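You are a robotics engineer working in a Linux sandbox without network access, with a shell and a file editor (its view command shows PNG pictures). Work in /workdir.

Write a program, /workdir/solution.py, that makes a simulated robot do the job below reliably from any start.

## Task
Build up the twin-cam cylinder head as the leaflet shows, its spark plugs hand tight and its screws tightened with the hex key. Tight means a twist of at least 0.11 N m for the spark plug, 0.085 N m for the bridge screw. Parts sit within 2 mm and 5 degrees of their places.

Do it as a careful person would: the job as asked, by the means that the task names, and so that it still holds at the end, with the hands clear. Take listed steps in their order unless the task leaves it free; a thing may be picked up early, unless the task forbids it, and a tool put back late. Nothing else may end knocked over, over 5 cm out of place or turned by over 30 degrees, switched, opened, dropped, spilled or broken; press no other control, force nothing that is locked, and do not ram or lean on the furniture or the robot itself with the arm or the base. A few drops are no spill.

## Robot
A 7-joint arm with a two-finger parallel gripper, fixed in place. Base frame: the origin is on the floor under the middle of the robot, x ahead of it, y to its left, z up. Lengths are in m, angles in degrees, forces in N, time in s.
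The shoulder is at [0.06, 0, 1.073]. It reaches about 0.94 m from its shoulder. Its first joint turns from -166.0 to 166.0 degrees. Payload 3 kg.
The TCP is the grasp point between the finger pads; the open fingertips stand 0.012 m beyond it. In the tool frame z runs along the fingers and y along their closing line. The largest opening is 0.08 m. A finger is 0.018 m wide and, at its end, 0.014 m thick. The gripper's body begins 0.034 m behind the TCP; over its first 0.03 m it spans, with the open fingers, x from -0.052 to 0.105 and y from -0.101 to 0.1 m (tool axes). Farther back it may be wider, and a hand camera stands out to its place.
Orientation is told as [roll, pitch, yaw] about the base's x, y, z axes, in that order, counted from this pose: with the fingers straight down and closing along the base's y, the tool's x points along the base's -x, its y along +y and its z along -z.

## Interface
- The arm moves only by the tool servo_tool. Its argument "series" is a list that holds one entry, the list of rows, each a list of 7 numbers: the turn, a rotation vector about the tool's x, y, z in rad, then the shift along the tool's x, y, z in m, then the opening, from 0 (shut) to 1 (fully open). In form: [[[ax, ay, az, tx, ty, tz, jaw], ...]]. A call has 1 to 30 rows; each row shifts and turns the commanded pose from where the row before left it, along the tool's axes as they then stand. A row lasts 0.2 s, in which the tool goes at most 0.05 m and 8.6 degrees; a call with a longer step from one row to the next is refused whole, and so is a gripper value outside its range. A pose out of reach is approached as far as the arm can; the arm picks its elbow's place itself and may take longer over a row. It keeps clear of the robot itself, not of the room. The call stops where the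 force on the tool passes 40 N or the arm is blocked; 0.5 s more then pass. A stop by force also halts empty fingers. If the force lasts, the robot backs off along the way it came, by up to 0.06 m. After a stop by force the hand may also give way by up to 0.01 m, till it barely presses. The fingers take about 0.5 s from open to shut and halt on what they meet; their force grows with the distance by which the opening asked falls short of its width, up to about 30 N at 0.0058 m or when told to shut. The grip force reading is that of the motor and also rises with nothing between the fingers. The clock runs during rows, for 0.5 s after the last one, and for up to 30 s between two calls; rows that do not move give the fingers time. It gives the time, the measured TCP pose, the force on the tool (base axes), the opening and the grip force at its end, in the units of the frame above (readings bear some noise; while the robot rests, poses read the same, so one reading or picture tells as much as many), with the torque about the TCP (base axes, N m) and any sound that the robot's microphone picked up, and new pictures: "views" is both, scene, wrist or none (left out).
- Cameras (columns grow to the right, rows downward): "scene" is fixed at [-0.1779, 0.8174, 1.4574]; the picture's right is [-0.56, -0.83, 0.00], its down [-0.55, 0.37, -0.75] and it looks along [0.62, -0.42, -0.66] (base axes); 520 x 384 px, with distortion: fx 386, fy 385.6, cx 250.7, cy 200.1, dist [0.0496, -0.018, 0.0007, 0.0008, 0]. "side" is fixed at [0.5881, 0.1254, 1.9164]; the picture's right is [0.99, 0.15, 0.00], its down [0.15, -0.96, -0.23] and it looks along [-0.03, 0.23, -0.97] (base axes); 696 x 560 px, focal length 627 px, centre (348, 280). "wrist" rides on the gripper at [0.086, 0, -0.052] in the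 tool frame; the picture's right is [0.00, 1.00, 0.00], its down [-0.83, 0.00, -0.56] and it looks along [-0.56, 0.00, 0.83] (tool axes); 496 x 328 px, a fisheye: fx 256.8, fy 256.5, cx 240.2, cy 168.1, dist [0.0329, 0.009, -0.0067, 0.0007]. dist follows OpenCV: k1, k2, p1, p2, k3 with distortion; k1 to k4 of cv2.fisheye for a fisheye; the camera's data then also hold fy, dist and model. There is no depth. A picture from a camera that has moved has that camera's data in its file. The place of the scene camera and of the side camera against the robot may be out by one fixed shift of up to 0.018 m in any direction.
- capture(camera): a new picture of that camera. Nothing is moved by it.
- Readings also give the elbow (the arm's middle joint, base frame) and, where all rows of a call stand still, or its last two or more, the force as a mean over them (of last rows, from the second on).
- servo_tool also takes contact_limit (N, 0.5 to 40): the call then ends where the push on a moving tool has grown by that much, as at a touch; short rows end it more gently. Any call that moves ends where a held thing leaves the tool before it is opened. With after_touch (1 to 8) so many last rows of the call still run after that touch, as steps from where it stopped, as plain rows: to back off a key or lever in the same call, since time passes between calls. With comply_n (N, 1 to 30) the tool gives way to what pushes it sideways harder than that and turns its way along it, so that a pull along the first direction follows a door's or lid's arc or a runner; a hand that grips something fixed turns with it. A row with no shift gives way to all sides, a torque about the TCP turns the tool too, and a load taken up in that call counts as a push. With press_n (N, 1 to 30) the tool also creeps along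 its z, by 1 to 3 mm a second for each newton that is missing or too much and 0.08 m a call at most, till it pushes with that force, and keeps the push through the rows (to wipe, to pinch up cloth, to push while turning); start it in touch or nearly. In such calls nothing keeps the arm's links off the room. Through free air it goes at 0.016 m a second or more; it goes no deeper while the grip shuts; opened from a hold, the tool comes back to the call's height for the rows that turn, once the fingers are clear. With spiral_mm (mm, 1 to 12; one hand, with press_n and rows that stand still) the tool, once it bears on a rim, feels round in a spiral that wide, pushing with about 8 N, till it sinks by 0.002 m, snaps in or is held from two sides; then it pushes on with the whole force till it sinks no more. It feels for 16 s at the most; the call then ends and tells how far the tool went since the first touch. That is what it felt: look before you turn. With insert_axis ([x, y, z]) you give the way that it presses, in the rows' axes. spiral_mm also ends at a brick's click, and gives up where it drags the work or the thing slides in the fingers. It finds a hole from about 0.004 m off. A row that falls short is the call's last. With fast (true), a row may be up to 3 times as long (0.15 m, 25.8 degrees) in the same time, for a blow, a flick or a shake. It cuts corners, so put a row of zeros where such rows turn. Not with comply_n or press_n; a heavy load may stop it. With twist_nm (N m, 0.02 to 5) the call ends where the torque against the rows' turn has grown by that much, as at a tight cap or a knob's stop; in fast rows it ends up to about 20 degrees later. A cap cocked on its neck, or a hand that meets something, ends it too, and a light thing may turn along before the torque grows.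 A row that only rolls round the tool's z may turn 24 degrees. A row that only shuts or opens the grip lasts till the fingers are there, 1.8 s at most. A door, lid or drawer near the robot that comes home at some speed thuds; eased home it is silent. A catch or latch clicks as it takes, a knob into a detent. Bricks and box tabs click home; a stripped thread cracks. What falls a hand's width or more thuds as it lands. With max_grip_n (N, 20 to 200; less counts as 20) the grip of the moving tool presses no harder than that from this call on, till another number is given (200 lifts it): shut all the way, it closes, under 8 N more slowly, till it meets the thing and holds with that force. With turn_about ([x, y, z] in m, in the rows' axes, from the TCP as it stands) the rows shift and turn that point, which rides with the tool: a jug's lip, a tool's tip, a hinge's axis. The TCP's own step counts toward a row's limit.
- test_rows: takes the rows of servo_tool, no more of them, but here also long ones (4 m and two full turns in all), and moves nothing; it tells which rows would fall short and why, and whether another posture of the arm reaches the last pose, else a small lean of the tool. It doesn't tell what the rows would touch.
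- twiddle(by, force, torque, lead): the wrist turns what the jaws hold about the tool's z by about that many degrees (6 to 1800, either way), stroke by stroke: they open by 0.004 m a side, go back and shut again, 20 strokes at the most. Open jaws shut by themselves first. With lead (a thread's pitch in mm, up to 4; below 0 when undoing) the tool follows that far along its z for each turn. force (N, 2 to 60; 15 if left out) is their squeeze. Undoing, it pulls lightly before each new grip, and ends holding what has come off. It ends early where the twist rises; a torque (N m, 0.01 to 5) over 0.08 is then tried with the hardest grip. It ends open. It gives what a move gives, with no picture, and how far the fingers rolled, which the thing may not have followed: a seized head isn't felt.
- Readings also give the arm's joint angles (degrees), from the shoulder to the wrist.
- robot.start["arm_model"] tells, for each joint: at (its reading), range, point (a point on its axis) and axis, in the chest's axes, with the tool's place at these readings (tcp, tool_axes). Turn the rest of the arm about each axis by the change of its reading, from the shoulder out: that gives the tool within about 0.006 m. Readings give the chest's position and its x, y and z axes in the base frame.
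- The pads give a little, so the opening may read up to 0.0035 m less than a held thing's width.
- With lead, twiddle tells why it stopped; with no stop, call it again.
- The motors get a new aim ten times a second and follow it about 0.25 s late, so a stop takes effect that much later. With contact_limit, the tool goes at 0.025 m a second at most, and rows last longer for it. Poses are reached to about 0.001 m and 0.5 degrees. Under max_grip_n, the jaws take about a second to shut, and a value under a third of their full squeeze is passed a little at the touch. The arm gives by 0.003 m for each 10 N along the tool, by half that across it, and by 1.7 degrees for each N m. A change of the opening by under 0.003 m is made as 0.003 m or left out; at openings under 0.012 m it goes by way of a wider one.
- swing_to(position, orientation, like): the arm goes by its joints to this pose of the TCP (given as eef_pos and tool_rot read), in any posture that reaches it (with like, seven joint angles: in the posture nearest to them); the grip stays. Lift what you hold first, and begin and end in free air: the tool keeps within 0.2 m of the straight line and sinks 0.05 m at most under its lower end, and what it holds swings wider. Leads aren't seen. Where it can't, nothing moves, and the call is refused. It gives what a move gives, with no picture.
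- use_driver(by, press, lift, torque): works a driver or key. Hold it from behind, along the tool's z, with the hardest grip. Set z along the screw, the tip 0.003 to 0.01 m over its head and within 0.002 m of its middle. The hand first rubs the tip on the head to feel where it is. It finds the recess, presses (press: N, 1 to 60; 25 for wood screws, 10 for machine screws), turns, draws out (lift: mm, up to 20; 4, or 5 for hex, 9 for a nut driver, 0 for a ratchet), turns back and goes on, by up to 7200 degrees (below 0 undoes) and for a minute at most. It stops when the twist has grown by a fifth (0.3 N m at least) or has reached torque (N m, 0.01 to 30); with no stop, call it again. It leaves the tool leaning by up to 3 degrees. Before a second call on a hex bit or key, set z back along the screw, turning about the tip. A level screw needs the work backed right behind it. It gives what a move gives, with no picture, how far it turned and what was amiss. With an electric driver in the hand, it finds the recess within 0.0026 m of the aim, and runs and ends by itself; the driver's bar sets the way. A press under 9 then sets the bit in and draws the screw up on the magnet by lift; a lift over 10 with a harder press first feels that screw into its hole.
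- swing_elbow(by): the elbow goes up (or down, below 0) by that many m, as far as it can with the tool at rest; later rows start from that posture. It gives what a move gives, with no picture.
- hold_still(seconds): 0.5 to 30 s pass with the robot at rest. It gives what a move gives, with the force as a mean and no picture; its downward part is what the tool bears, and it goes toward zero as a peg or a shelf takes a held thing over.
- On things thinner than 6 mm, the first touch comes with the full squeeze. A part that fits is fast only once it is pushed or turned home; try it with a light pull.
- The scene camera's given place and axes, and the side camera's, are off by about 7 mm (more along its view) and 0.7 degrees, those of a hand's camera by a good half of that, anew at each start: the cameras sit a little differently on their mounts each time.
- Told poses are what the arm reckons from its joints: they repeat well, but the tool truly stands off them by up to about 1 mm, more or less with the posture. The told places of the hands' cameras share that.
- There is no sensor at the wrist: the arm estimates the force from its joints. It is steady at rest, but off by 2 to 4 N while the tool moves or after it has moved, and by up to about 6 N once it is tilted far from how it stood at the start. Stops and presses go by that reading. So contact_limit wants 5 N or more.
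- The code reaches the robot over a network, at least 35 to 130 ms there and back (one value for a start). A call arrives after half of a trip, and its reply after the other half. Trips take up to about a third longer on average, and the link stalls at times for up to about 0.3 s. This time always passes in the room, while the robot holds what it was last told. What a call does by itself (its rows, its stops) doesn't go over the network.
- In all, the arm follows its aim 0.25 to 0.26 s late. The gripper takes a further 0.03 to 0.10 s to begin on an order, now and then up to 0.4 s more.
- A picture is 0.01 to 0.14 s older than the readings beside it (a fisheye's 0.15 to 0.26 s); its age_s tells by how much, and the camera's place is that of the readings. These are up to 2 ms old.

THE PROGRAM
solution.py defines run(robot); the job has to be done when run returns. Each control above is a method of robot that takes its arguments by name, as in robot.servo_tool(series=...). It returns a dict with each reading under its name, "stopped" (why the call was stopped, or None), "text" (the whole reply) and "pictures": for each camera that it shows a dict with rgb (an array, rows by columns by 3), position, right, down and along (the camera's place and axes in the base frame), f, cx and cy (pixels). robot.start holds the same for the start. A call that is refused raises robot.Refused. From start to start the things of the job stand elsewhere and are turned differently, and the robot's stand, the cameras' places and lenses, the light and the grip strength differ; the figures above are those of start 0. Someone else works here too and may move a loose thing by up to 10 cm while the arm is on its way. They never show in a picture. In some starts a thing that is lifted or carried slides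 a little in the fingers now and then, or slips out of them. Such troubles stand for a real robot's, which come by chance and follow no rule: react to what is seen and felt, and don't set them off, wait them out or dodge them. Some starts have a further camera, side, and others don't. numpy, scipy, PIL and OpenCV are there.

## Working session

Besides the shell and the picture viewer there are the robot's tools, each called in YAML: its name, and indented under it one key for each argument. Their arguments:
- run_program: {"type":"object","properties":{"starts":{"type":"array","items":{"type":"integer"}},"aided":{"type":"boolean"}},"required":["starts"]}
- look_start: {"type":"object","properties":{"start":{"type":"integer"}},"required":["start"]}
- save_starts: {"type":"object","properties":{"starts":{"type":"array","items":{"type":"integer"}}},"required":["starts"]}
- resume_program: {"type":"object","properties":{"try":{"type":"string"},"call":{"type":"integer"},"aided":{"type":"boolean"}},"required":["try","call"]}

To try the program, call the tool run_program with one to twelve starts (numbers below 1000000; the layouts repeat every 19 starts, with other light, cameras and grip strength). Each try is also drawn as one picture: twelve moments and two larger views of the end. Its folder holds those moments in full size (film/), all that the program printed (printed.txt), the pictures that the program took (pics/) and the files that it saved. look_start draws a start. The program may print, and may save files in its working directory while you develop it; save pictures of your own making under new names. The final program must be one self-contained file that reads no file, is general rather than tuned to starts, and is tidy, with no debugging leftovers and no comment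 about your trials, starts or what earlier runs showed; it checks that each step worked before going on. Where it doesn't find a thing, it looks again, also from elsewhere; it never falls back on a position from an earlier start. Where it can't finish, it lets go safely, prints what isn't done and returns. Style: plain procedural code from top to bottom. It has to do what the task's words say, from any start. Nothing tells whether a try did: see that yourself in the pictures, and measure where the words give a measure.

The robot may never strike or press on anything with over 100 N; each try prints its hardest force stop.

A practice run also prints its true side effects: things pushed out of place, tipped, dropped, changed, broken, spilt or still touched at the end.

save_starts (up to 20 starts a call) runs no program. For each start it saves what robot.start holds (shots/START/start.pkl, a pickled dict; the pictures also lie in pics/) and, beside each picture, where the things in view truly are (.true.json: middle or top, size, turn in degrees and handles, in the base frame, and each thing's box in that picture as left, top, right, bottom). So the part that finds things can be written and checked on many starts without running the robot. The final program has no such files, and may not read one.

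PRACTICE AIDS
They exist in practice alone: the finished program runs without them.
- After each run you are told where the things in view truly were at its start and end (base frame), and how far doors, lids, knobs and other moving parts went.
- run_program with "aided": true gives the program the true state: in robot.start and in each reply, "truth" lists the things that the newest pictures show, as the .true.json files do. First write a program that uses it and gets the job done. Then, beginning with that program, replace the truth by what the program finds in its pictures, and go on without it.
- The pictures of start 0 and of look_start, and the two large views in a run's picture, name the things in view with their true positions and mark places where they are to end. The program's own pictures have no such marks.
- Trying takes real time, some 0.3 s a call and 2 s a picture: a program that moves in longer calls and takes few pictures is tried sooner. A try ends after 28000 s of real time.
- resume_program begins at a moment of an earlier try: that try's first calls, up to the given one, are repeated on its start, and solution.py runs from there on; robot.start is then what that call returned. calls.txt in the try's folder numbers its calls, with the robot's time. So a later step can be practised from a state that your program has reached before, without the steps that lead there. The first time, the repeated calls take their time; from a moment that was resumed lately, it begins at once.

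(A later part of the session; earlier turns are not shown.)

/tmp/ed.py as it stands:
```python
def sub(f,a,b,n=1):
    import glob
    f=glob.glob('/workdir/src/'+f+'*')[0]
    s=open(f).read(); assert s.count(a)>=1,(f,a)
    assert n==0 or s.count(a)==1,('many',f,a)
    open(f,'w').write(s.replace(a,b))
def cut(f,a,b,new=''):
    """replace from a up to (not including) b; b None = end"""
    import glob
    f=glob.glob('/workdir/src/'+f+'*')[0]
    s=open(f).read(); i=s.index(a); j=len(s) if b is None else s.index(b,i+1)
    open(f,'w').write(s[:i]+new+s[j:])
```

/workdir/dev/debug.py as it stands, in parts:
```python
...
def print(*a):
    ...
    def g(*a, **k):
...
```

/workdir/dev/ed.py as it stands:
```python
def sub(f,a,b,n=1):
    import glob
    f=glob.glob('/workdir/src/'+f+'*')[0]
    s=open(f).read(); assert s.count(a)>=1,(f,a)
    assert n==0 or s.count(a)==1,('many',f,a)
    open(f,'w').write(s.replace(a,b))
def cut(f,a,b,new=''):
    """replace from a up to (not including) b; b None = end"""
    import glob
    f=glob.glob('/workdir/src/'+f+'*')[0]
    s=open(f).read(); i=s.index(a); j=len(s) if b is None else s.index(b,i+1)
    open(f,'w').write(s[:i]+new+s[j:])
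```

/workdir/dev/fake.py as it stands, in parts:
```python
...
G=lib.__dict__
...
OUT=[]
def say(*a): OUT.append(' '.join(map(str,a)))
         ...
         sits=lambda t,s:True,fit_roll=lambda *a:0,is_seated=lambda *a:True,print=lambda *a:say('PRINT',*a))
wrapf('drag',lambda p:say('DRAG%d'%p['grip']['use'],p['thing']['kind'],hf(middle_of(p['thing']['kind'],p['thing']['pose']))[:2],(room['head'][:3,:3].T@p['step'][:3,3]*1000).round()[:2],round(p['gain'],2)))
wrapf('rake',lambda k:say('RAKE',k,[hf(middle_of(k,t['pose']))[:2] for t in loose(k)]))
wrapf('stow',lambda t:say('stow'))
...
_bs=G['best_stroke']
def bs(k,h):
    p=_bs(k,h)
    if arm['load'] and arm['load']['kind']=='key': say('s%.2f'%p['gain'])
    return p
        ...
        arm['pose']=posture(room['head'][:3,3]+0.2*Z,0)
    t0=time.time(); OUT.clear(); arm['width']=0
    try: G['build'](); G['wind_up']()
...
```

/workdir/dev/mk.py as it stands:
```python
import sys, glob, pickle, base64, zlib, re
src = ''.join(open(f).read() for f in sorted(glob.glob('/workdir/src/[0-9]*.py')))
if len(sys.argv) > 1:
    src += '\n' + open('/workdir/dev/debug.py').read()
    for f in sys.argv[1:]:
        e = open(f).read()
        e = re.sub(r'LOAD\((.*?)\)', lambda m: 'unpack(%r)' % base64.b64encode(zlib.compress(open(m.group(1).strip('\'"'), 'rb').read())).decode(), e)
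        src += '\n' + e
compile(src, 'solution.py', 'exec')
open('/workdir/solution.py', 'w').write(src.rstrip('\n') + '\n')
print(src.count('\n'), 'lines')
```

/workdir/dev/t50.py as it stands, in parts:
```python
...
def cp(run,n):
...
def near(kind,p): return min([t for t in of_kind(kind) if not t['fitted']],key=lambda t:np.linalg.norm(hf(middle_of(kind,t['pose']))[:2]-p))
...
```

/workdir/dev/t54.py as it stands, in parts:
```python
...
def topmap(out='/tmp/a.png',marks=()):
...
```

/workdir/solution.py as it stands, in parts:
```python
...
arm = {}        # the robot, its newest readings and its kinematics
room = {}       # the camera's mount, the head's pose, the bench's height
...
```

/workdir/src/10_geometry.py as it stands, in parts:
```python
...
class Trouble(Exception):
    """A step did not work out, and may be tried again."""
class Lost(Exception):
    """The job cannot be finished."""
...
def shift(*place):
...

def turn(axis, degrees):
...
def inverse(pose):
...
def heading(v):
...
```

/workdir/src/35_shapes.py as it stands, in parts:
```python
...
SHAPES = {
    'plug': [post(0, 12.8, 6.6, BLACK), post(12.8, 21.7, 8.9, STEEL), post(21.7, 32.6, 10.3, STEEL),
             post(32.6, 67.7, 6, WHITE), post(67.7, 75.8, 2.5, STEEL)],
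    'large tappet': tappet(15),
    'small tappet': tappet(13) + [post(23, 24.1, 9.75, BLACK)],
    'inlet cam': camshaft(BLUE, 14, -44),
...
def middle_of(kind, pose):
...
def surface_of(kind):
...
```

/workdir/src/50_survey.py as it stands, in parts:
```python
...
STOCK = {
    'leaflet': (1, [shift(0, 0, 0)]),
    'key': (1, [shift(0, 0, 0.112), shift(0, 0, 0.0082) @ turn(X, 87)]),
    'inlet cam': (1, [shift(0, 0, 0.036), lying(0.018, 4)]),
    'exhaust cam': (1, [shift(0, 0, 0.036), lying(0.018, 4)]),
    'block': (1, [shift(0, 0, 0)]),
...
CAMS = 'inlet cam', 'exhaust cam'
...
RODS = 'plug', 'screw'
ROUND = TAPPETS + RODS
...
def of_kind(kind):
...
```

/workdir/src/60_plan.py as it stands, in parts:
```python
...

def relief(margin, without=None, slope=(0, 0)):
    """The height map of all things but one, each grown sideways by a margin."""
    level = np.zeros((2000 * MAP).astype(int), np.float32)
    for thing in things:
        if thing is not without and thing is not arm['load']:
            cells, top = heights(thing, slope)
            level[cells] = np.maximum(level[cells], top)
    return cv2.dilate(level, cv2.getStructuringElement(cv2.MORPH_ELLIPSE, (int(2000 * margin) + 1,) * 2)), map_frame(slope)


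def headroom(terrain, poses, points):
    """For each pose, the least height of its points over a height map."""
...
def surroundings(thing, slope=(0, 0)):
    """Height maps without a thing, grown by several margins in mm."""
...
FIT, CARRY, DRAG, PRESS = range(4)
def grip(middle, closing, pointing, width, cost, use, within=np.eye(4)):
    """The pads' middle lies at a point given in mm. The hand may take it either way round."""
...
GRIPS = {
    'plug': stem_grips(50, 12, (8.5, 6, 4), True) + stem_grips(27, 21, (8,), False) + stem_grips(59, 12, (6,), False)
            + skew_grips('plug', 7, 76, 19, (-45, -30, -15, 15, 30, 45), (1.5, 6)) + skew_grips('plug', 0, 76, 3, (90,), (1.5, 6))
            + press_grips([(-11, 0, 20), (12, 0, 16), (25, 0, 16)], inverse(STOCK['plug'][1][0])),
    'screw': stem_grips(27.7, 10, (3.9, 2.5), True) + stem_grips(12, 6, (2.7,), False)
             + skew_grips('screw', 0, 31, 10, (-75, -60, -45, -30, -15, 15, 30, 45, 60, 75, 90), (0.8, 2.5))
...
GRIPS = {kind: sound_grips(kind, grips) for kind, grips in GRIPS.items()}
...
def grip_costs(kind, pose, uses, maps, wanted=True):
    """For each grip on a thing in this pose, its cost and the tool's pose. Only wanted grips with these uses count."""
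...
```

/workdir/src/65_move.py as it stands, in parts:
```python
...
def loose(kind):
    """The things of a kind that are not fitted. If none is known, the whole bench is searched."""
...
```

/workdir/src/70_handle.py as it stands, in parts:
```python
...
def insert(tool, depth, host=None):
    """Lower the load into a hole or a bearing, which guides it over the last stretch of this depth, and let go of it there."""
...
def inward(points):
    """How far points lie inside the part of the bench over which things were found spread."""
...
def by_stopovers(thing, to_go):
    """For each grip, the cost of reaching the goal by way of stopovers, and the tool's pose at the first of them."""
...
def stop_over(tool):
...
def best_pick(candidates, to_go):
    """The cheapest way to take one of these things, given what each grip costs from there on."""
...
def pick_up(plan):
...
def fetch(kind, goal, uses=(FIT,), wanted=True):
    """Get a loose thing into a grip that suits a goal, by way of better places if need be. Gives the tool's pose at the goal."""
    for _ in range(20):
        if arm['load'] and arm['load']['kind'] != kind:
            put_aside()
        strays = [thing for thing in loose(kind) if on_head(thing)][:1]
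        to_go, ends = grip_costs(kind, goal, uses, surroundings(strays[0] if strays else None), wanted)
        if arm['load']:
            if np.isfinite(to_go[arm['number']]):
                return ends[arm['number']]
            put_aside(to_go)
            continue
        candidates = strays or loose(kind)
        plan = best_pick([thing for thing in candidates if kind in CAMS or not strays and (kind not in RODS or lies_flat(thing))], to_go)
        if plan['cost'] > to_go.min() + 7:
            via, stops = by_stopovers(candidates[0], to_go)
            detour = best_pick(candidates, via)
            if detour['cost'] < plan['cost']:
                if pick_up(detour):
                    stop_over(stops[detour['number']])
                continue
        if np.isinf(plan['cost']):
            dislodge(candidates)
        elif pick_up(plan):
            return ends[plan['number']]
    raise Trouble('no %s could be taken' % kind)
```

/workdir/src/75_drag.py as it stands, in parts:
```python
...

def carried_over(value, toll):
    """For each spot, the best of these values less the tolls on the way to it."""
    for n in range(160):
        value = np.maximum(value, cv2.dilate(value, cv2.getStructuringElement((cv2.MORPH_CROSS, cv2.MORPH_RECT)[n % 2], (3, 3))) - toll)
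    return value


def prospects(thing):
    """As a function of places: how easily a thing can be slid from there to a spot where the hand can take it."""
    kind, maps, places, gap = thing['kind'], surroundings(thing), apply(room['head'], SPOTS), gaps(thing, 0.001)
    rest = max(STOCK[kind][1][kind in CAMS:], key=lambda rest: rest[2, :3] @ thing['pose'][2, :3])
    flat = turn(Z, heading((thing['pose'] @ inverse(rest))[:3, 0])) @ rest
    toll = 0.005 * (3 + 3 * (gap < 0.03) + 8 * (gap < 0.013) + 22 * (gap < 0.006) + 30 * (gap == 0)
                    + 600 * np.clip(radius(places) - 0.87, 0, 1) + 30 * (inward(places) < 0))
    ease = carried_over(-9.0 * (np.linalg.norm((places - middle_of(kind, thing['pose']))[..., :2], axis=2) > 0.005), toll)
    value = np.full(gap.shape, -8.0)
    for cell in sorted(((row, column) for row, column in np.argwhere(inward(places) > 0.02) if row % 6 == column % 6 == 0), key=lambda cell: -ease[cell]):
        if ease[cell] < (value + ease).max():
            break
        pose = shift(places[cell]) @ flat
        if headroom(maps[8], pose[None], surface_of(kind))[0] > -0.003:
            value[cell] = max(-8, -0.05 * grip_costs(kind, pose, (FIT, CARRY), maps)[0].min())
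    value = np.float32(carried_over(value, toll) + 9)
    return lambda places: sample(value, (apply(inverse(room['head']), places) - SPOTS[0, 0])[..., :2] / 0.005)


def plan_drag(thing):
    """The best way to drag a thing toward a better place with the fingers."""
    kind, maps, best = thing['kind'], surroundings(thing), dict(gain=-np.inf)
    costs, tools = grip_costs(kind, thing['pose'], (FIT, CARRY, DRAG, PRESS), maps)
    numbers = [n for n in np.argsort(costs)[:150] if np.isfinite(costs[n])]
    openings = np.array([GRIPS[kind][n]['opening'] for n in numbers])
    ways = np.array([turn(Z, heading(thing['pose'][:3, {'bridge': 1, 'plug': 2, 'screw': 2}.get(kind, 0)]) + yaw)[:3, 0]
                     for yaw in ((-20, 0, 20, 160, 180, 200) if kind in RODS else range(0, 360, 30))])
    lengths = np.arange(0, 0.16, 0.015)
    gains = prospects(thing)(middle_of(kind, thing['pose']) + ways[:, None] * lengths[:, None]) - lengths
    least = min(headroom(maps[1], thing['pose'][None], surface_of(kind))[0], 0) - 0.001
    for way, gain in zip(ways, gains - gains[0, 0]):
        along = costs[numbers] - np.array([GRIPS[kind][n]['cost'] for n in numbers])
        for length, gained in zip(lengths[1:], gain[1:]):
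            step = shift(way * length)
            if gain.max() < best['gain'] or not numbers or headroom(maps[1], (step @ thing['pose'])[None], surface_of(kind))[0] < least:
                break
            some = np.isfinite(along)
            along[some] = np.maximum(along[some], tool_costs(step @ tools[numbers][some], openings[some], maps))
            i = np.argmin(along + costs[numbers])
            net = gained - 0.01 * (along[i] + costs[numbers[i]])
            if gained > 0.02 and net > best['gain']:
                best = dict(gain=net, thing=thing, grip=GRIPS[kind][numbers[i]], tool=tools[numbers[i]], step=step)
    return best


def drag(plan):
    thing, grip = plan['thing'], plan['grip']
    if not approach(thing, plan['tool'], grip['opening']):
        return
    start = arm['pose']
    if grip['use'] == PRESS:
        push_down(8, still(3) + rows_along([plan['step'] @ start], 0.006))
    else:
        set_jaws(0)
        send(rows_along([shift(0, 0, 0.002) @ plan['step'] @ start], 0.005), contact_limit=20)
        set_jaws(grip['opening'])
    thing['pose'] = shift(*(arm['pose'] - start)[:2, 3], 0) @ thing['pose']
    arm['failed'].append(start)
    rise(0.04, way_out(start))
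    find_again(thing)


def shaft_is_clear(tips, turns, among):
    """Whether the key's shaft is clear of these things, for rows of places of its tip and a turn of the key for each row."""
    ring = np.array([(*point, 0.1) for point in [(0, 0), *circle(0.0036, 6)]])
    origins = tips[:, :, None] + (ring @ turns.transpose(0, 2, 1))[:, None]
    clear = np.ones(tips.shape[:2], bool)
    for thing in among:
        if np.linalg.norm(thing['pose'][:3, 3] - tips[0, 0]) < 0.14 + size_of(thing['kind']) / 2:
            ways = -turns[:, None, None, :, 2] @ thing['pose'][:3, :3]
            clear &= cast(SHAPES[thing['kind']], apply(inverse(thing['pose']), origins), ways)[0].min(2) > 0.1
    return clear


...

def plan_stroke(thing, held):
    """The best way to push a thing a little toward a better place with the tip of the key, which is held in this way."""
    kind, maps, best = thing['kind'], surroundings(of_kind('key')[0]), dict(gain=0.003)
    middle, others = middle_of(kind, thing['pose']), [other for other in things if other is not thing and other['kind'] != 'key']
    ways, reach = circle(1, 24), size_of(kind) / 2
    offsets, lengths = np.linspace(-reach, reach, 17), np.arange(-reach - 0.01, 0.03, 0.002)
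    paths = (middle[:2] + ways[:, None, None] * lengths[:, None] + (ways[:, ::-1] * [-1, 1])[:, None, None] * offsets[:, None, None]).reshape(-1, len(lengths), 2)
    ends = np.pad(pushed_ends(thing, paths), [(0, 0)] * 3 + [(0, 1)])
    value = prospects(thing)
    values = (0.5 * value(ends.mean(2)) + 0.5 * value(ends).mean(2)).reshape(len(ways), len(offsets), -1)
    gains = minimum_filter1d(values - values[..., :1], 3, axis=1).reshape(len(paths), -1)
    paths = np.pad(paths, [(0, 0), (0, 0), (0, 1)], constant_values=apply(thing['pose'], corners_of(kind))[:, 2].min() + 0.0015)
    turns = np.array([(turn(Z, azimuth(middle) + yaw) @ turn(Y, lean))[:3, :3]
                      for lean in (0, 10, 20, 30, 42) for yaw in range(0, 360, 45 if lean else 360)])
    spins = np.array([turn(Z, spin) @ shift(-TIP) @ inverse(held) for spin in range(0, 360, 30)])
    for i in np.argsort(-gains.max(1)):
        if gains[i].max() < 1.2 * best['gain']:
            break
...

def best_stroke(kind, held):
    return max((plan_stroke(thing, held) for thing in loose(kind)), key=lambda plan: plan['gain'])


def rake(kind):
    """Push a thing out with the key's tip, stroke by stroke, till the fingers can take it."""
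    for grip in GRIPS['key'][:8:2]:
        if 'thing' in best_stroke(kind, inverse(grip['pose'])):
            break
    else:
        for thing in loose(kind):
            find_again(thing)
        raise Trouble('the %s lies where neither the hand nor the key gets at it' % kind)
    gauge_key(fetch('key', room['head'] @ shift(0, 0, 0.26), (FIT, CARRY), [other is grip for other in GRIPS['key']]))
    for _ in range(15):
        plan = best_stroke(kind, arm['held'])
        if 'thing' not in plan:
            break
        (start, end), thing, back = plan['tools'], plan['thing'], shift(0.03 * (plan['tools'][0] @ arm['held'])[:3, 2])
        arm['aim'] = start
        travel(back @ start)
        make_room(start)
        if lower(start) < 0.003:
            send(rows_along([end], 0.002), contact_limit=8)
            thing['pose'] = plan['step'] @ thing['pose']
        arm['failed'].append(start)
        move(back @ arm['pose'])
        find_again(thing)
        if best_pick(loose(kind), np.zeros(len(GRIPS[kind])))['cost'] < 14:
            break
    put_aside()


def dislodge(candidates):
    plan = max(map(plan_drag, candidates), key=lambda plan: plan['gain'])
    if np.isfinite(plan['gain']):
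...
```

```bash
cd /workdir && python3 - <<'E'
import sys; sys.path.insert(0,'dev')
from ed import *
cut('75',"    ease = carried_over(","        if ease[cell]","""    away = np.linalg.norm((places - middle_of(kind, thing['pose']))[..., :2], axis=2)
    ease, value = carried_over(-9.0 * (away > 0.005), toll), np.full(gap.shape, -8.0)
    cells = 6 * np.argwhere(((inward(places) > 0.02) & (away > 0.04))[::6, ::6])
    for cell in sorted(map(tuple, cells), key=lambda cell: -ease[cell]):
""")
E
cd dev; export OMP_NUM_THREADS=1 OPENBLAS_NUM_THREADS=1;  (timeout 570 python3 fake.py 6 8 4 12 15 18 > /tmp/f1 2>&1 & timeout 570 python3 fake.py 0 2 5 9 11 16 > /tmp/f2 2>&1; wait); cat /tmp/f1 /tmp/f2 | sed 's/lar lar lar lar sma sma sma sma/T/; s/~ down \[[^]]*\]/~/g' | cut -c1-1100
```

```text
6 515 s: plu plu~ plu T DRAG2 inlet cam [ 26. 160.] [-38. -24.] 0.02 DRAG2 inlet cam [-12. 135.] [45.  2.] 0.04 DRAG2 inlet cam [ 33. 137.] [51. 32.] 0.03 RAKE inlet cam [array([ 83., 170.])] key s0.03 s0.00 s0.00 s0.00 s0.00 s0.10 s0.00 s0.01 s0.01 s0.08 stow inl stow inl exh bri bri scr scr scr~ scr RAKE screw [array([ 72., -85.])] PRINT Trying again: the screw lies where neither the hand nor the key gets at it RAKE screw [array([ 72., -85.])] PRINT Trying again: the screw lies where neither the hand nor the key gets at it RAKE screw [array([ 72., -85.])] PRINT Trying again: the screw lies where neither the hand nor the key gets at it RAKE screw [array([ 72., -85.])] PRINT Trying again: the screw lies where neither the hand nor the key gets at it RAKE screw [array([ 72., -85.])] PRINT Trying again: the screw lies where neither the hand nor the key gets at it RAKE screw [array([ 72., -85.])] PRINT Trying again: the screw lies where neither the hand nor the key gets at it LOST a step failed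 again and again
0 76 s: plu plu~ plu T inl exh bri DRAG3 bridge [442. -43.] [-37. -26.] 0.05 DRAG3 bridge [405. -69.] [-90.  -7.] 0.12 bri scr scr scr~ scr RAKE screw [array([102., 124.])] key~ stow key s0.04 s0.10 s0.12 s0.10 stow swing_elbow scr~ scr key stow key~ stow
2 113 s: plu~ plu plu~ plu T inl exh bri bri scr scr RAKE screw [array([ 59., 101.]), array([375.,  82.])] key s0.09 stow scr~ scr RAKE screw [array([ 59., 101.])] key s0.07 s0.13 s0.14 s0.07 stow scr~ scr key stow
5 77 s: plu~ plu plu~ plu T inl stow inl exh bri bri scr~ scr scr~ scr scr~ scr DRAG3 screw [-145.  -25.] [  6. -14.] -0.06 RAKE screw [array([-140.,  -39.])] key s0.13 stow scr~ scr key stow
9 67 s: plu plu~ plu lar lar lar lar down [-394. -114.] lar sma sma sma sma DRAG2 inlet cam [-162.  -42.] [ -4. -60.] 0.05 inl stow inl stow inl exh bri DRAG3 bridge [170.  22.] [ 42. -15.] 0.05 bri scr scr scr~ scr scr~ scr key~ stow key stow key~ stow
11 56 s: plu~ plu plu~ plu T inl exh DRAG3 bridge [175.  73.] [ 33. -67.] 0.05 bri DRAG3 bridge [286. 101.] [-41.  19.] 0.01 bri scr scr scr~ scr scr~ scr key stow
16 61 s: plu~ plu plu~ plu T inl exh bri DRAG3 bridge [152. 135.] [ 66. -36.] -0.01 swing_elbow bri scr scr scr~ scr DRAG3 screw [ -91. -105.] [ 35. -66.] 0.18 scr key~ stow key stow key~ stow
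```

```bash
cd /workdir/dev; export OMP_NUM_THREADS=1 OPENBLAS_NUM_THREADS=1; cd ..; W=230 dev/lg 027_start25 1 612 "refit\|search\|plan_drag\|best_pick\|forget\|look_round\|find_again\|plan_stroke\|lower\|tappet\|plug\|press_home" | grep -A28 "install inlet" | head -40; cd dev; python3 -c "
from t54 import *
cp('027_start25',60); topmap()"
```

```text
 303 888 install inlet cam <0.0 43.0 22.5|0 0 1> 0 0.011
 303 888 drag {gain=-0.007668 thing=inlet cam<12.6 159.0 -63.1|-0.06 0.98 0.17> grip=grip(use 2 w 61) tool=<11.0 159.1 -41.9|0.07 0 -1> step=<101.1 -637.4 -821.5|0 0 1>}
 303 888 approach inlet cam<12.6 159.0 -63.1|-0.06 0.98 0.17> <11.0 159.1 -41.9|0.07 0 -1> 0.0684
 318 925 FOUND inlet cam<65.5 132.7 -63.9|-0.07 0.97 0.22> TRUE-me [-0.4 0.6 0.4] tilt 81 me 77.6
 318 925 drag {gain=-0.04484 thing=inlet cam<65.5 132.7 -63.9|-0.07 0.97 0.22> grip=grip(use 2 w 22) tool=<152.9 137.2 -54.6|0.06 0.12 -0.99> step=<88.0 -630.1 -821.5|0 0 1>}
 318 925 approach inlet cam<65.5 132.7 -63.9|-0.07 0.97 0.22> <152.9 137.2 -54.6|0.06 0.12 -0.99> 0.029
 333 970 FOUND inlet cam<105.5 112.0 -63.9|-0.07 0.98 0.17> TRUE-me [-0.2 0.6 0.5] tilt 80 me 80.0
 333 970 approach inlet cam<105.5 112.0 -63.9|-0.07 0.98 0.17> <147.1 115.0 -58.1|0.08 -0.13 -0.99> 0.0246 
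 339 994 grasp -> None grip(use 1 w 18) n601 open 17.3
 351 1025 FOUND inlet cam<-273.8 -132.1 -63.7|0.03 -0.89 0.45> TRUE-me [-0.2 -0.1 0.2] tilt 63 me 63.4
 351 1025 approach inlet cam<-273.8 -132.1 -63.7|0.03 -0.89 0.45> <-272.4 -140.5 -44.2|-0.07 0.40 -0.92> 0.0684 
 357 1045 grasp -> None grip(use 1 w 61) n1458 open 60.8
 369 1077 FOUND inlet cam<-274.5 -127.8 -63.6|0.08 0.17 0.98> TRUE-me [-0.2 0.4 0.1] tilt 10 me 10.8
 369 1077 approach inlet cam<-274.5 -127.8 -63.6|0.08 0.17 0.98> <-276.5 -127.9 -63.9|-0.08 -0.17 -0.98> 0.0246 
 375 1096 grasp -> None grip(use 0 w 18) n1 open 17.6
 376 1097 insert <-2.0 43.0 22.0|0 0 -1> 0.011
 378 1102 gauge -> 0.008899 cam378 TRUE-me [ 1.3 0.1 -0.1] tilt 18 me 9.7 held-nominal [0.2 0.2 0.4]
 378 1102 PRINT Trying again: the inlet cam has slid in the fingers
 378 1102 recover
 378 1102 put_aside
 389 1132 FOUND inlet cam<-273.3 -130.5 -63.9|0.07 -0.28 0.96> TRUE-me [-0.7 -0.2 0.4] tilt 16 me 16.7
 389 1132 approach inlet cam<-273.3 -130.5 -63.9|0.07 -0.28 0.96> <-275.3 -130.5 -64.2|-0.07 0.07 -0.99> 0.0246 
 396 1153 grasp -> None grip(use 0 w 18) n116 open 17.3
 397 1154 insert <-2.0 42.9 22.0|0 -0.21 -0.98> 0.011
 399 1159 gauge -> 0.005363 cam399 TRUE-me [ 0.4 -0.6 -0.4] tilt 10 me 9.0 held-nominal [ 1.8 -0.1 0.2]
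 399 1159 PRINT Trying again: the inlet cam has slid in the fingers
 399 1159 recover
 399 1159 put_aside
 409 1190 FOUND inlet cam<-287.8 -157.0 -63.5|-0.07 0.22 0.97> TRUE-me [-0.2 0.8 0. ] tilt 15 me 13.5
```

View /tmp/a.png

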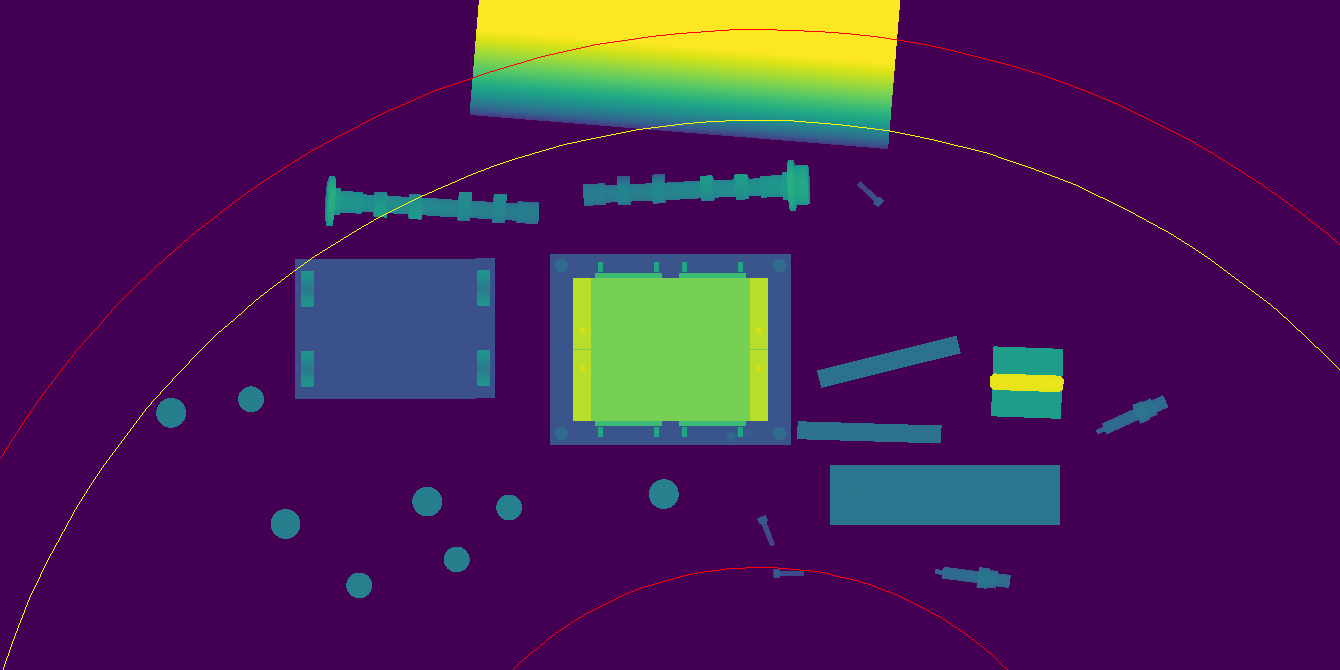

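```bash
cd /workdir && python3 - <<'E'
import sys; sys.path.insert(0,'dev')
from ed import *
s=open('src/75_drag.py').read()
i,j,k=s.index('def carried_over'),s.index('def plan_drag'),s.index('def drag(')
m=s.index('def shaft_is_clear')
pros=s[i:j]
new='''def flat_pose(thing):
    """A thing's pose if it lay flat on the bench at the origin, turned as it is."""
    rest = max(STOCK[thing['kind']][1][thing['kind'] in CAMS:], key=lambda rest: rest[2, :3] @ thing['pose'][2, :3])
    return turn(Z, heading((thing['pose'] @ inverse(rest))[:3, 0])) @ rest


def plan_drag(thing, to_go):
    """The first of up to three straight drags with the fingers that bring a thing to where it can be lifted."""
    kind, maps, points = thing['kind'], surroundings(thing), surface_of(thing['kind'])
    spacing = (0.015, 0.0055) if kind in RODS else (0.02, 0.02)         # what rolls is dragged nearly along its axis
    moves = [(a, b) for a in (-1, 0, 1) for b in (-1, 0, 1) if a or b and kind not in RODS]
    axes = turn(Z, heading(thing['pose'][:3, 2 if kind in RODS else 0]))[:3, :2] * spacing
    least = min(headroom(maps[1], thing['pose'][None], points)[0], 0) - 0.001
    lifting = np.where([grip['use'] <= CARRY for grip in GRIPS[kind]], to_go, np.inf)
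    own, tools = grip_costs(kind, thing['pose'], (FIT, CARRY, DRAG, PRESS), maps)
    costs, reached = {(0, 0): own}, {(0, 0): dict(cost=0)}
    for _ in range(3):
        lifts = []
        for cell, before in list(reached.items()):
            for a, b in moves:
                along = costs[cell]
                for n in range(1, 9):
                    last, end = (cell[0] + (n - 1) * a, cell[1] + (n - 1) * b), (cell[0] + n * a, cell[1] + n * b)
                    if end not in costs:
                        pose = shift(axes @ end) @ thing['pose']
                        free = headroom(maps[1], pose[None], points)[0] > least and inward(middle_of(kind, pose)) > -0.005
                        costs[end] = grip_costs(kind, pose, (FIT, CARRY, DRAG, PRESS), maps, free)[0]
                    along = np.maximum(along, costs[end])
                    if np.isinf(along.min()):
                        break
                    plan = dict(thing=thing, grip=GRIPS[kind][along.argmin()], tool=tools[along.argmin()], step=shift(axes @ end))
                    plan = {**plan, **before, 'cost': before['cost'] + 6 + along.min() + 0.3 * n}
                    if plan['cost'] < reached.setdefault(end, plan)['cost']:
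                        reached[end] = plan
                    lifts.append(dict(plan, cost=plan['cost'] + (costs[end] + lifting).min() + 4 * np.isinf(costs[last] + lifting).all()))
        best = min(lifts, key=lambda plan: plan['cost'], default=dict(cost=np.inf))
        if np.isfinite(best['cost']):
            break
    return best


'''
pros=pros.replace("def prospects(thing):","def prospects(thing, to_go):").replace("""    rest = max(STOCK[kind][1][kind in CAMS:], key=lambda rest: rest[2, :3] @ thing['pose'][2, :3])
    flat = turn(Z, heading((thing['pose'] @ inverse(rest))[:3, 0])) @ rest
""","""    rest = max(STOCK[kind][1][kind in CAMS:], key=lambda rest: rest[2, :3] @ thing['pose'][2, :3])
    flat = turn(Z, heading((thing['pose'] @ inverse(rest))[:3, 0])) @ rest
""").replace("grip_costs(kind, pose, (FIT, CARRY), maps)[0].min())","(grip_costs(kind, pose, (FIT, CARRY), maps)[0] + to_go).min())")
new=new[new.index('def plan_drag'):]
s=s[:i]+new+s[k:m]+pros+s[m:]
s=s.replace("def plan_stroke(thing, held):","def plan_stroke(thing, value, held):").replace("    value = prospects(thing)\n","")
a,b=s.index('def best_stroke'),s.index('    for grip in GRIPS[\'key\'][:8:2]')
s=s[:a]+'''def best_stroke(kind, to_go, held):
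    return max((plan_stroke(thing, prospects(thing, to_go), held) for thing in loose(kind)), key=lambda plan: plan['gain'])


def rake(kind, to_go):
    """Push a thing out with the key's tip, stroke by stroke, till the fingers can take it."""
'''+s[b:]
s=s.replace("best_stroke(kind, inverse(","best_stroke(kind, to_go, inverse(").replace("best_stroke(kind, arm[","best_stroke(kind, to_go, arm[")
s=s.replace("best_pick(loose(kind), np.zeros(len(GRIPS[kind])))['cost'] < 14","best_pick(loose(kind), to_go)['cost'] < 18")
s=s[:s.index('def dislodge')]+'''def dislodge(candidates, to_go):
    plan = min((plan_drag(thing, to_go) for thing in candidates), key=lambda plan: plan['cost'])
    if np.isfinite(plan['cost']):
        drag(plan)
    elif candidates[0]['kind'] == 'key':
        raise Lost('the key lies where the hand cannot get at it')
    else:
        rake(candidates[0]['kind'], to_go)
'''
open('src/75_drag.py','w').write(s)
sub('70',"""        if plan['cost'] > to_go.min() + 7:
            via, stops = by_stopovers(candidates[0], to_go)
            detour = best_pick(candidates, via)
            if detour['cost'] < plan['cost']:
                if pick_up(detour):
                    stop_over(stops[detour['number']])
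                continue
        if np.isinf(plan['cost']):
            dislodge(candidates)
        elif pick_up(plan):
            return ends[plan['number']]
""","""        if plan['cost'] >= to_go.min() + 7:
            via, stops = by_stopovers(candidates[0], to_go)
            detour = best_pick(candidates, via)
            if detour['cost'] < plan['cost']:
                if pick_up(detour):
                    stop_over(stops[detour['number']])
                continue
            if np.isinf(plan['cost']):
                dislodge(candidates, np.minimum(via, to_go) - to_go.min())
                continue
        if pick_up(plan):
            return ends[plan['number']]
""")
sub('70',"""        if arm['load']:
            if np.isfinite(to_go[arm['number']]):""","""        if np.isinf(to_go.min()):
            raise Trouble('the hand does not get to the place of the %s' % kind)
        if arm['load']:
            if np.isfinite(to_go[arm['number']]):""")
E
cd dev; python3 - <<'E'
s=open('fake.py').read()
s=s.replace("round(p['gain'],2)))\nwrapf('rake',lambda k:","round(p['cost'])))\nwrapf('rake',lambda k,_:").replace("def bs(k,h):\n    p=_bs(k,h)","def bs(k,g,h):\n    p=_bs(k,g,h)")
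s=s.replace("    t0=time.time(); OUT.clear()","    if run=='027_start25': t=near('screw',(72,-85)); t['pose']=shift(room['head'][:3,:3]@[0.001,-0.001,0.0038])@t['pose']\n    t0=time.time(); OUT.clear()")
s=s.replace("SRC={","_pd=G['plan_drag']\ndef pd(*a):\n    t0=time.time(); p=_pd(*a); say('(%.0fs)'%(time.time()-t0)); return p\nG['plan_drag']=pd\nSRC={")
open('fake.py','w').write(s)
E
export OMP_NUM_THREADS=1 OPENBLAS_NUM_THREADS=1;  (timeout 570 python3 fake.py 6 8 4 12 15 18 > /tmp/f1 2>&1 & timeout 570 python3 fake.py 0 2 5 9 11 16 > /tmp/f2 2>&1; wait); cat /tmp/f1 /tmp/f2 | sed 's/lar lar lar lar sma sma sma sma/T/; s/~ down \[[^]]*\]/~/g' | cut -c1-1100
```

```text
6 87 s: plu plu~ plu T (1s) RAKE inlet cam [array([ 26., 160.])] key s0.03 s0.05 s0.06 s0.01 s0.13 s0.01 s0.01 s0.07 stow inl stow inl exh bri bri scr scr scr~ scr (0s) RAKE screw [array([ 73., -86.])] key s1.07 stow scr~ scr key stow
8 127 s: plu plu~ plu T inl stow inl stow inl stow inl stow inl exh (12s) (2s) DRAG3 bridge [188. -12.] [36. 44.] 15 bri (13s) DRAG3 bridge [116. 151.] [20.  1.] 23 (3s) DRAG3 bridge [136. 151.] [ 62. -58.] 12 bri scr scr scr~ scr (0s) RAKE screw [array([ 82., 100.])] key s0.34 s0.16 stow scr~ scr key stow
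4 69 s: plu~ plu ASLANT swing_elbow plu~ plu T inl~ stow inl exh bri (3s) DRAG3 bridge [241.  35.] [12. 59.] 11 bri scr~ scr scr~ scr scr~ scr (3s) DRAG3 screw [125.  11.] [ 29. -34.] 14 scr key stow
12 59 s: plu plu~ plu T inl exh bri (2s) DRAG3 bridge [ 88. 131.] [ 95. -32.] 11 bri scr swing_elbow scr scr~ scr scr~ scr key~ stow key stow key~ stow
15 55 s: plu plu~ plu T inl exh bri (3s) DRAG3 bridge [  45. -162.] [  8. -39.] 10 bri scr scr scr~ scr swing_elbow scr~ scr key~ stow key stow key~ stow
18 45 s: plu plu lar lar lar lar~ lar sma sma sma sma inl exh bri down [-338. -112.] bri (3s) DRAG3 bridge [181.  34.] [60. -2.] 12 bri scr scr scr scr~ scr key~ stow key stow key~ stow
0 78 s: plu plu~ plu T inl exh bri (2s) DRAG3 bridge [442. -43.] [-159.  -13.] 14 bri scr scr scr~ scr (1s) RAKE screw [array([102., 124.])] key~ stow key s0.04 s0.10 s0.12 s0.10 stow swing_elbow scr~ scr key stow key~ stow
2 131 s: plu~ plu plu~ plu T inl exh bri bri scr scr (0s) (1s) RAKE screw [array([ 59., 101.]), array([375.,  82.])] key s0.09 stow scr~ scr (0s) RAKE screw [array([ 59., 101.])] key s0.07 s0.13 s0.14 s0.07 stow scr~ scr key stow
5 64 s: plu~ plu plu~ plu T inl stow inl exh bri bri scr~ scr scr~ scr scr~ scr (0s) DRAG3 screw [-145.  -25.] [-10.  11.] 37 scr~ scr key stow
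9 64 s: plu plu~ plu lar lar lar lar down [-394. -114.] lar sma sma sma sma (1s) DRAG2 inlet cam [-162.  -42.] [ -10. -140.] 33 inl~ stow inl exh bri (4s) DRAG3 bridge [170.  22.] [ 69. -49.] 10 bri scr scr scr~ scr scr~ scr key~ stow key stow key~ stow
11 63 s: plu~ plu plu~ plu T inl exh (4s) (5s) DRAG3 bridge [286. 101.] [-34. -72.] 10 bri (5s) DRAG3 bridge [175.  73.] [ 53. -18.] 10 bri scr scr scr~ scr scr~ scr key stow
16 62 s: plu~ plu plu~ plu T inl exh bri (2s) DRAG3 bridge [152. 135.] [  0. -20.] 17 bri scr scr scr~ scr (5s) DRAG3 screw [ -91. -105.] [ 30. -57.] 14 scr key~ stow key stow key~ stow
```

```bash
cd /workdir/dev; export OMP_NUM_THREADS=1 OPENBLAS_NUM_THREADS=1; cat > t61.py <<'E'
from t54 import *
cp('027_start25',303); t=of_kind('inlet cam')[0]; kind=t['kind']; maps=surroundings(t); pts=surface_of(kind)
axes = turn(Z, heading(t['pose'][:3, 0]))[:3, :2] * 0.02
least = min(headroom(maps[1], t['pose'][None], pts)[0], 0) - 0.001
use=np.array([g['use'] for g in GRIPS[kind]]); print(least,room['head'][:3,:3].T@axes)
for b in range(-2,5):
    row=''
    for a in range(3,-9,-1):
        pose=shift(axes@(a,b))@t['pose']
        if headroom(maps[1],pose[None],pts)[0]<=least: row+='    #    '; continue
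        c=grip_costs(kind,pose,(0,1,2,3),maps)[0]
        row+=' %3d/%-3d '%(np.isfinite(c[use<=1]).sum(),np.isfinite(c[use>1]).sum())
    print(b,row)
E
python3 t61.py
```

```text
-0.001 [[-0.0199788   0.00092061]
 [-0.00092061 -0.0199788 ]
 [ 0.          0.        ]]
-2     #        #        #        #        #        #        #        #        #        #        #        #    
-1    0/4      0/3      0/3      0/3      0/3      0/3      0/3       #        #       0/4      0/6      0/10  
0     #       0/4      0/4      0/4      0/4      0/4       #        #       0/2      2/4      0/9      0/16  
1     #       0/4      0/4      0/4      0/4      0/9      0/4       #       8/9     12/15    24/17    25/22  
2    0/4      0/4      0/4      0/4      0/3      0/7      0/8       #      18/14    30/23    36/24    39/27  
3     #        #        #        #        #        #        #        #        #        #        #        #    
4     #        #        #        #        #        #        #        #        #        #        #        #    
```

```bash
cd /workdir && python3 - <<'E'
import sys; sys.path.insert(0,'dev')
from ed import *
sub('60','''def relief(margin, without=None, slope=(0, 0)):
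    """The height map of all things but one, each grown sideways by a margin."""''','''def relief(margin, without=None, slope=(0, 0), kinds=tuple(SHAPES)):
    """The height map of all things of these kinds but one, each grown sideways by a margin."""''')
sub('60',"        if thing is not without and thing is not arm['load']:\n            cells, top","        if thing is not without and thing is not arm['load'] and thing['kind'] in kinds:\n            cells, top")
sub('75',"""    least = min(headroom(maps[1], thing['pose'][None], points)[0], 0) - 0.001
""","""    firm = relief(0.001, thing, kinds=set(SHAPES) - set(ROUND))         # small parts may be pushed aside, at a cost
    least = min(headroom(firm, thing['pose'][None], points)[0], 0) - 0.001
""")
sub('75',"""                        free = headroom(maps[1], pose[None], points)[0] > least and inward(middle_of(kind, pose)) > -0.005
                        costs[end] = grip_costs(kind, pose, (FIT, CARRY, DRAG, PRESS), maps, free)[0]
""","""                        free, clear = (headroom(terrain, pose[None], points)[0] > least for terrain in (firm, maps[1]))
                        free &= inward(middle_of(kind, pose)) > -0.005
                        costs[end] = grip_costs(kind, pose, (FIT, CARRY, DRAG, PRESS), maps, free)[0] + (0 if clear else 12)
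""")
E
cd dev; export OMP_NUM_THREADS=1 OPENBLAS_NUM_THREADS=1;  (timeout 570 python3 fake.py 6 1 3  > /tmp/f1 2>&1 & timeout 570 python3 fake.py 7 9 14 > /tmp/f2 2>&1; wait); cat /tmp/f1 /tmp/f2 | sed 's/lar lar lar lar sma sma sma sma/T/; s/~ down \[[^]]*\]/~/g' | cut -c1-1100
```

```text
6 81 s: plu plu~ plu T (1s) DRAG2 inlet cam [ 26. 160.] [120.   6.] 56 swing_elbow swing_elbow inl stow inl stow inl exh bri bri scr scr scr~ scr (0s) RAKE screw [array([ 73., -86.])] key s1.07 stow scr~ scr key stow
1 64 s: plu~ plu swing_elbow plu~ plu T inl exh bri bri scr scr~ scr scr~ scr scr~ scr key~ stow key stow key~ stow
3 66 s: plu (4s) DRAG3 plug [  40. -115.] [ 57. -19.] 20 plu~ plu T inl stow inl exh bri bri scr scr~ scr scr~ scr scr~ scr key stow
7 65 s: plu~ plu plu~ plu T inl exh (2s) (3s) DRAG3 bridge [160. -24.] [75. 27.] 11 bri (2s) DRAG3 bridge [ -4. 147.] [158. -26.] 13 bri swing_elbow scr scr scr~ scr scr~ scr key stow
9 68 s: plu plu~ plu lar lar lar lar down [-394. -114.] lar sma sma sma sma (1s) DRAG2 inlet cam [-162.  -42.] [ -10. -140.] 33 inl~ stow inl exh bri (4s) DRAG3 bridge [170.  22.] [ 69. -49.] 10 bri scr scr scr~ scr scr~ scr key~ stow key stow key~ stow
14 67 s: plu~ plu plu~ plu T inl stow inl exh bri bri scr scr~ scr scr~ scr scr~ scr key stow
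```

```bash
cd /workdir && python3 dev/mk.py dev/none.py && python3 -m pyflakes solution.py 2>/dev/null | head
```

```text
2230 lines
```

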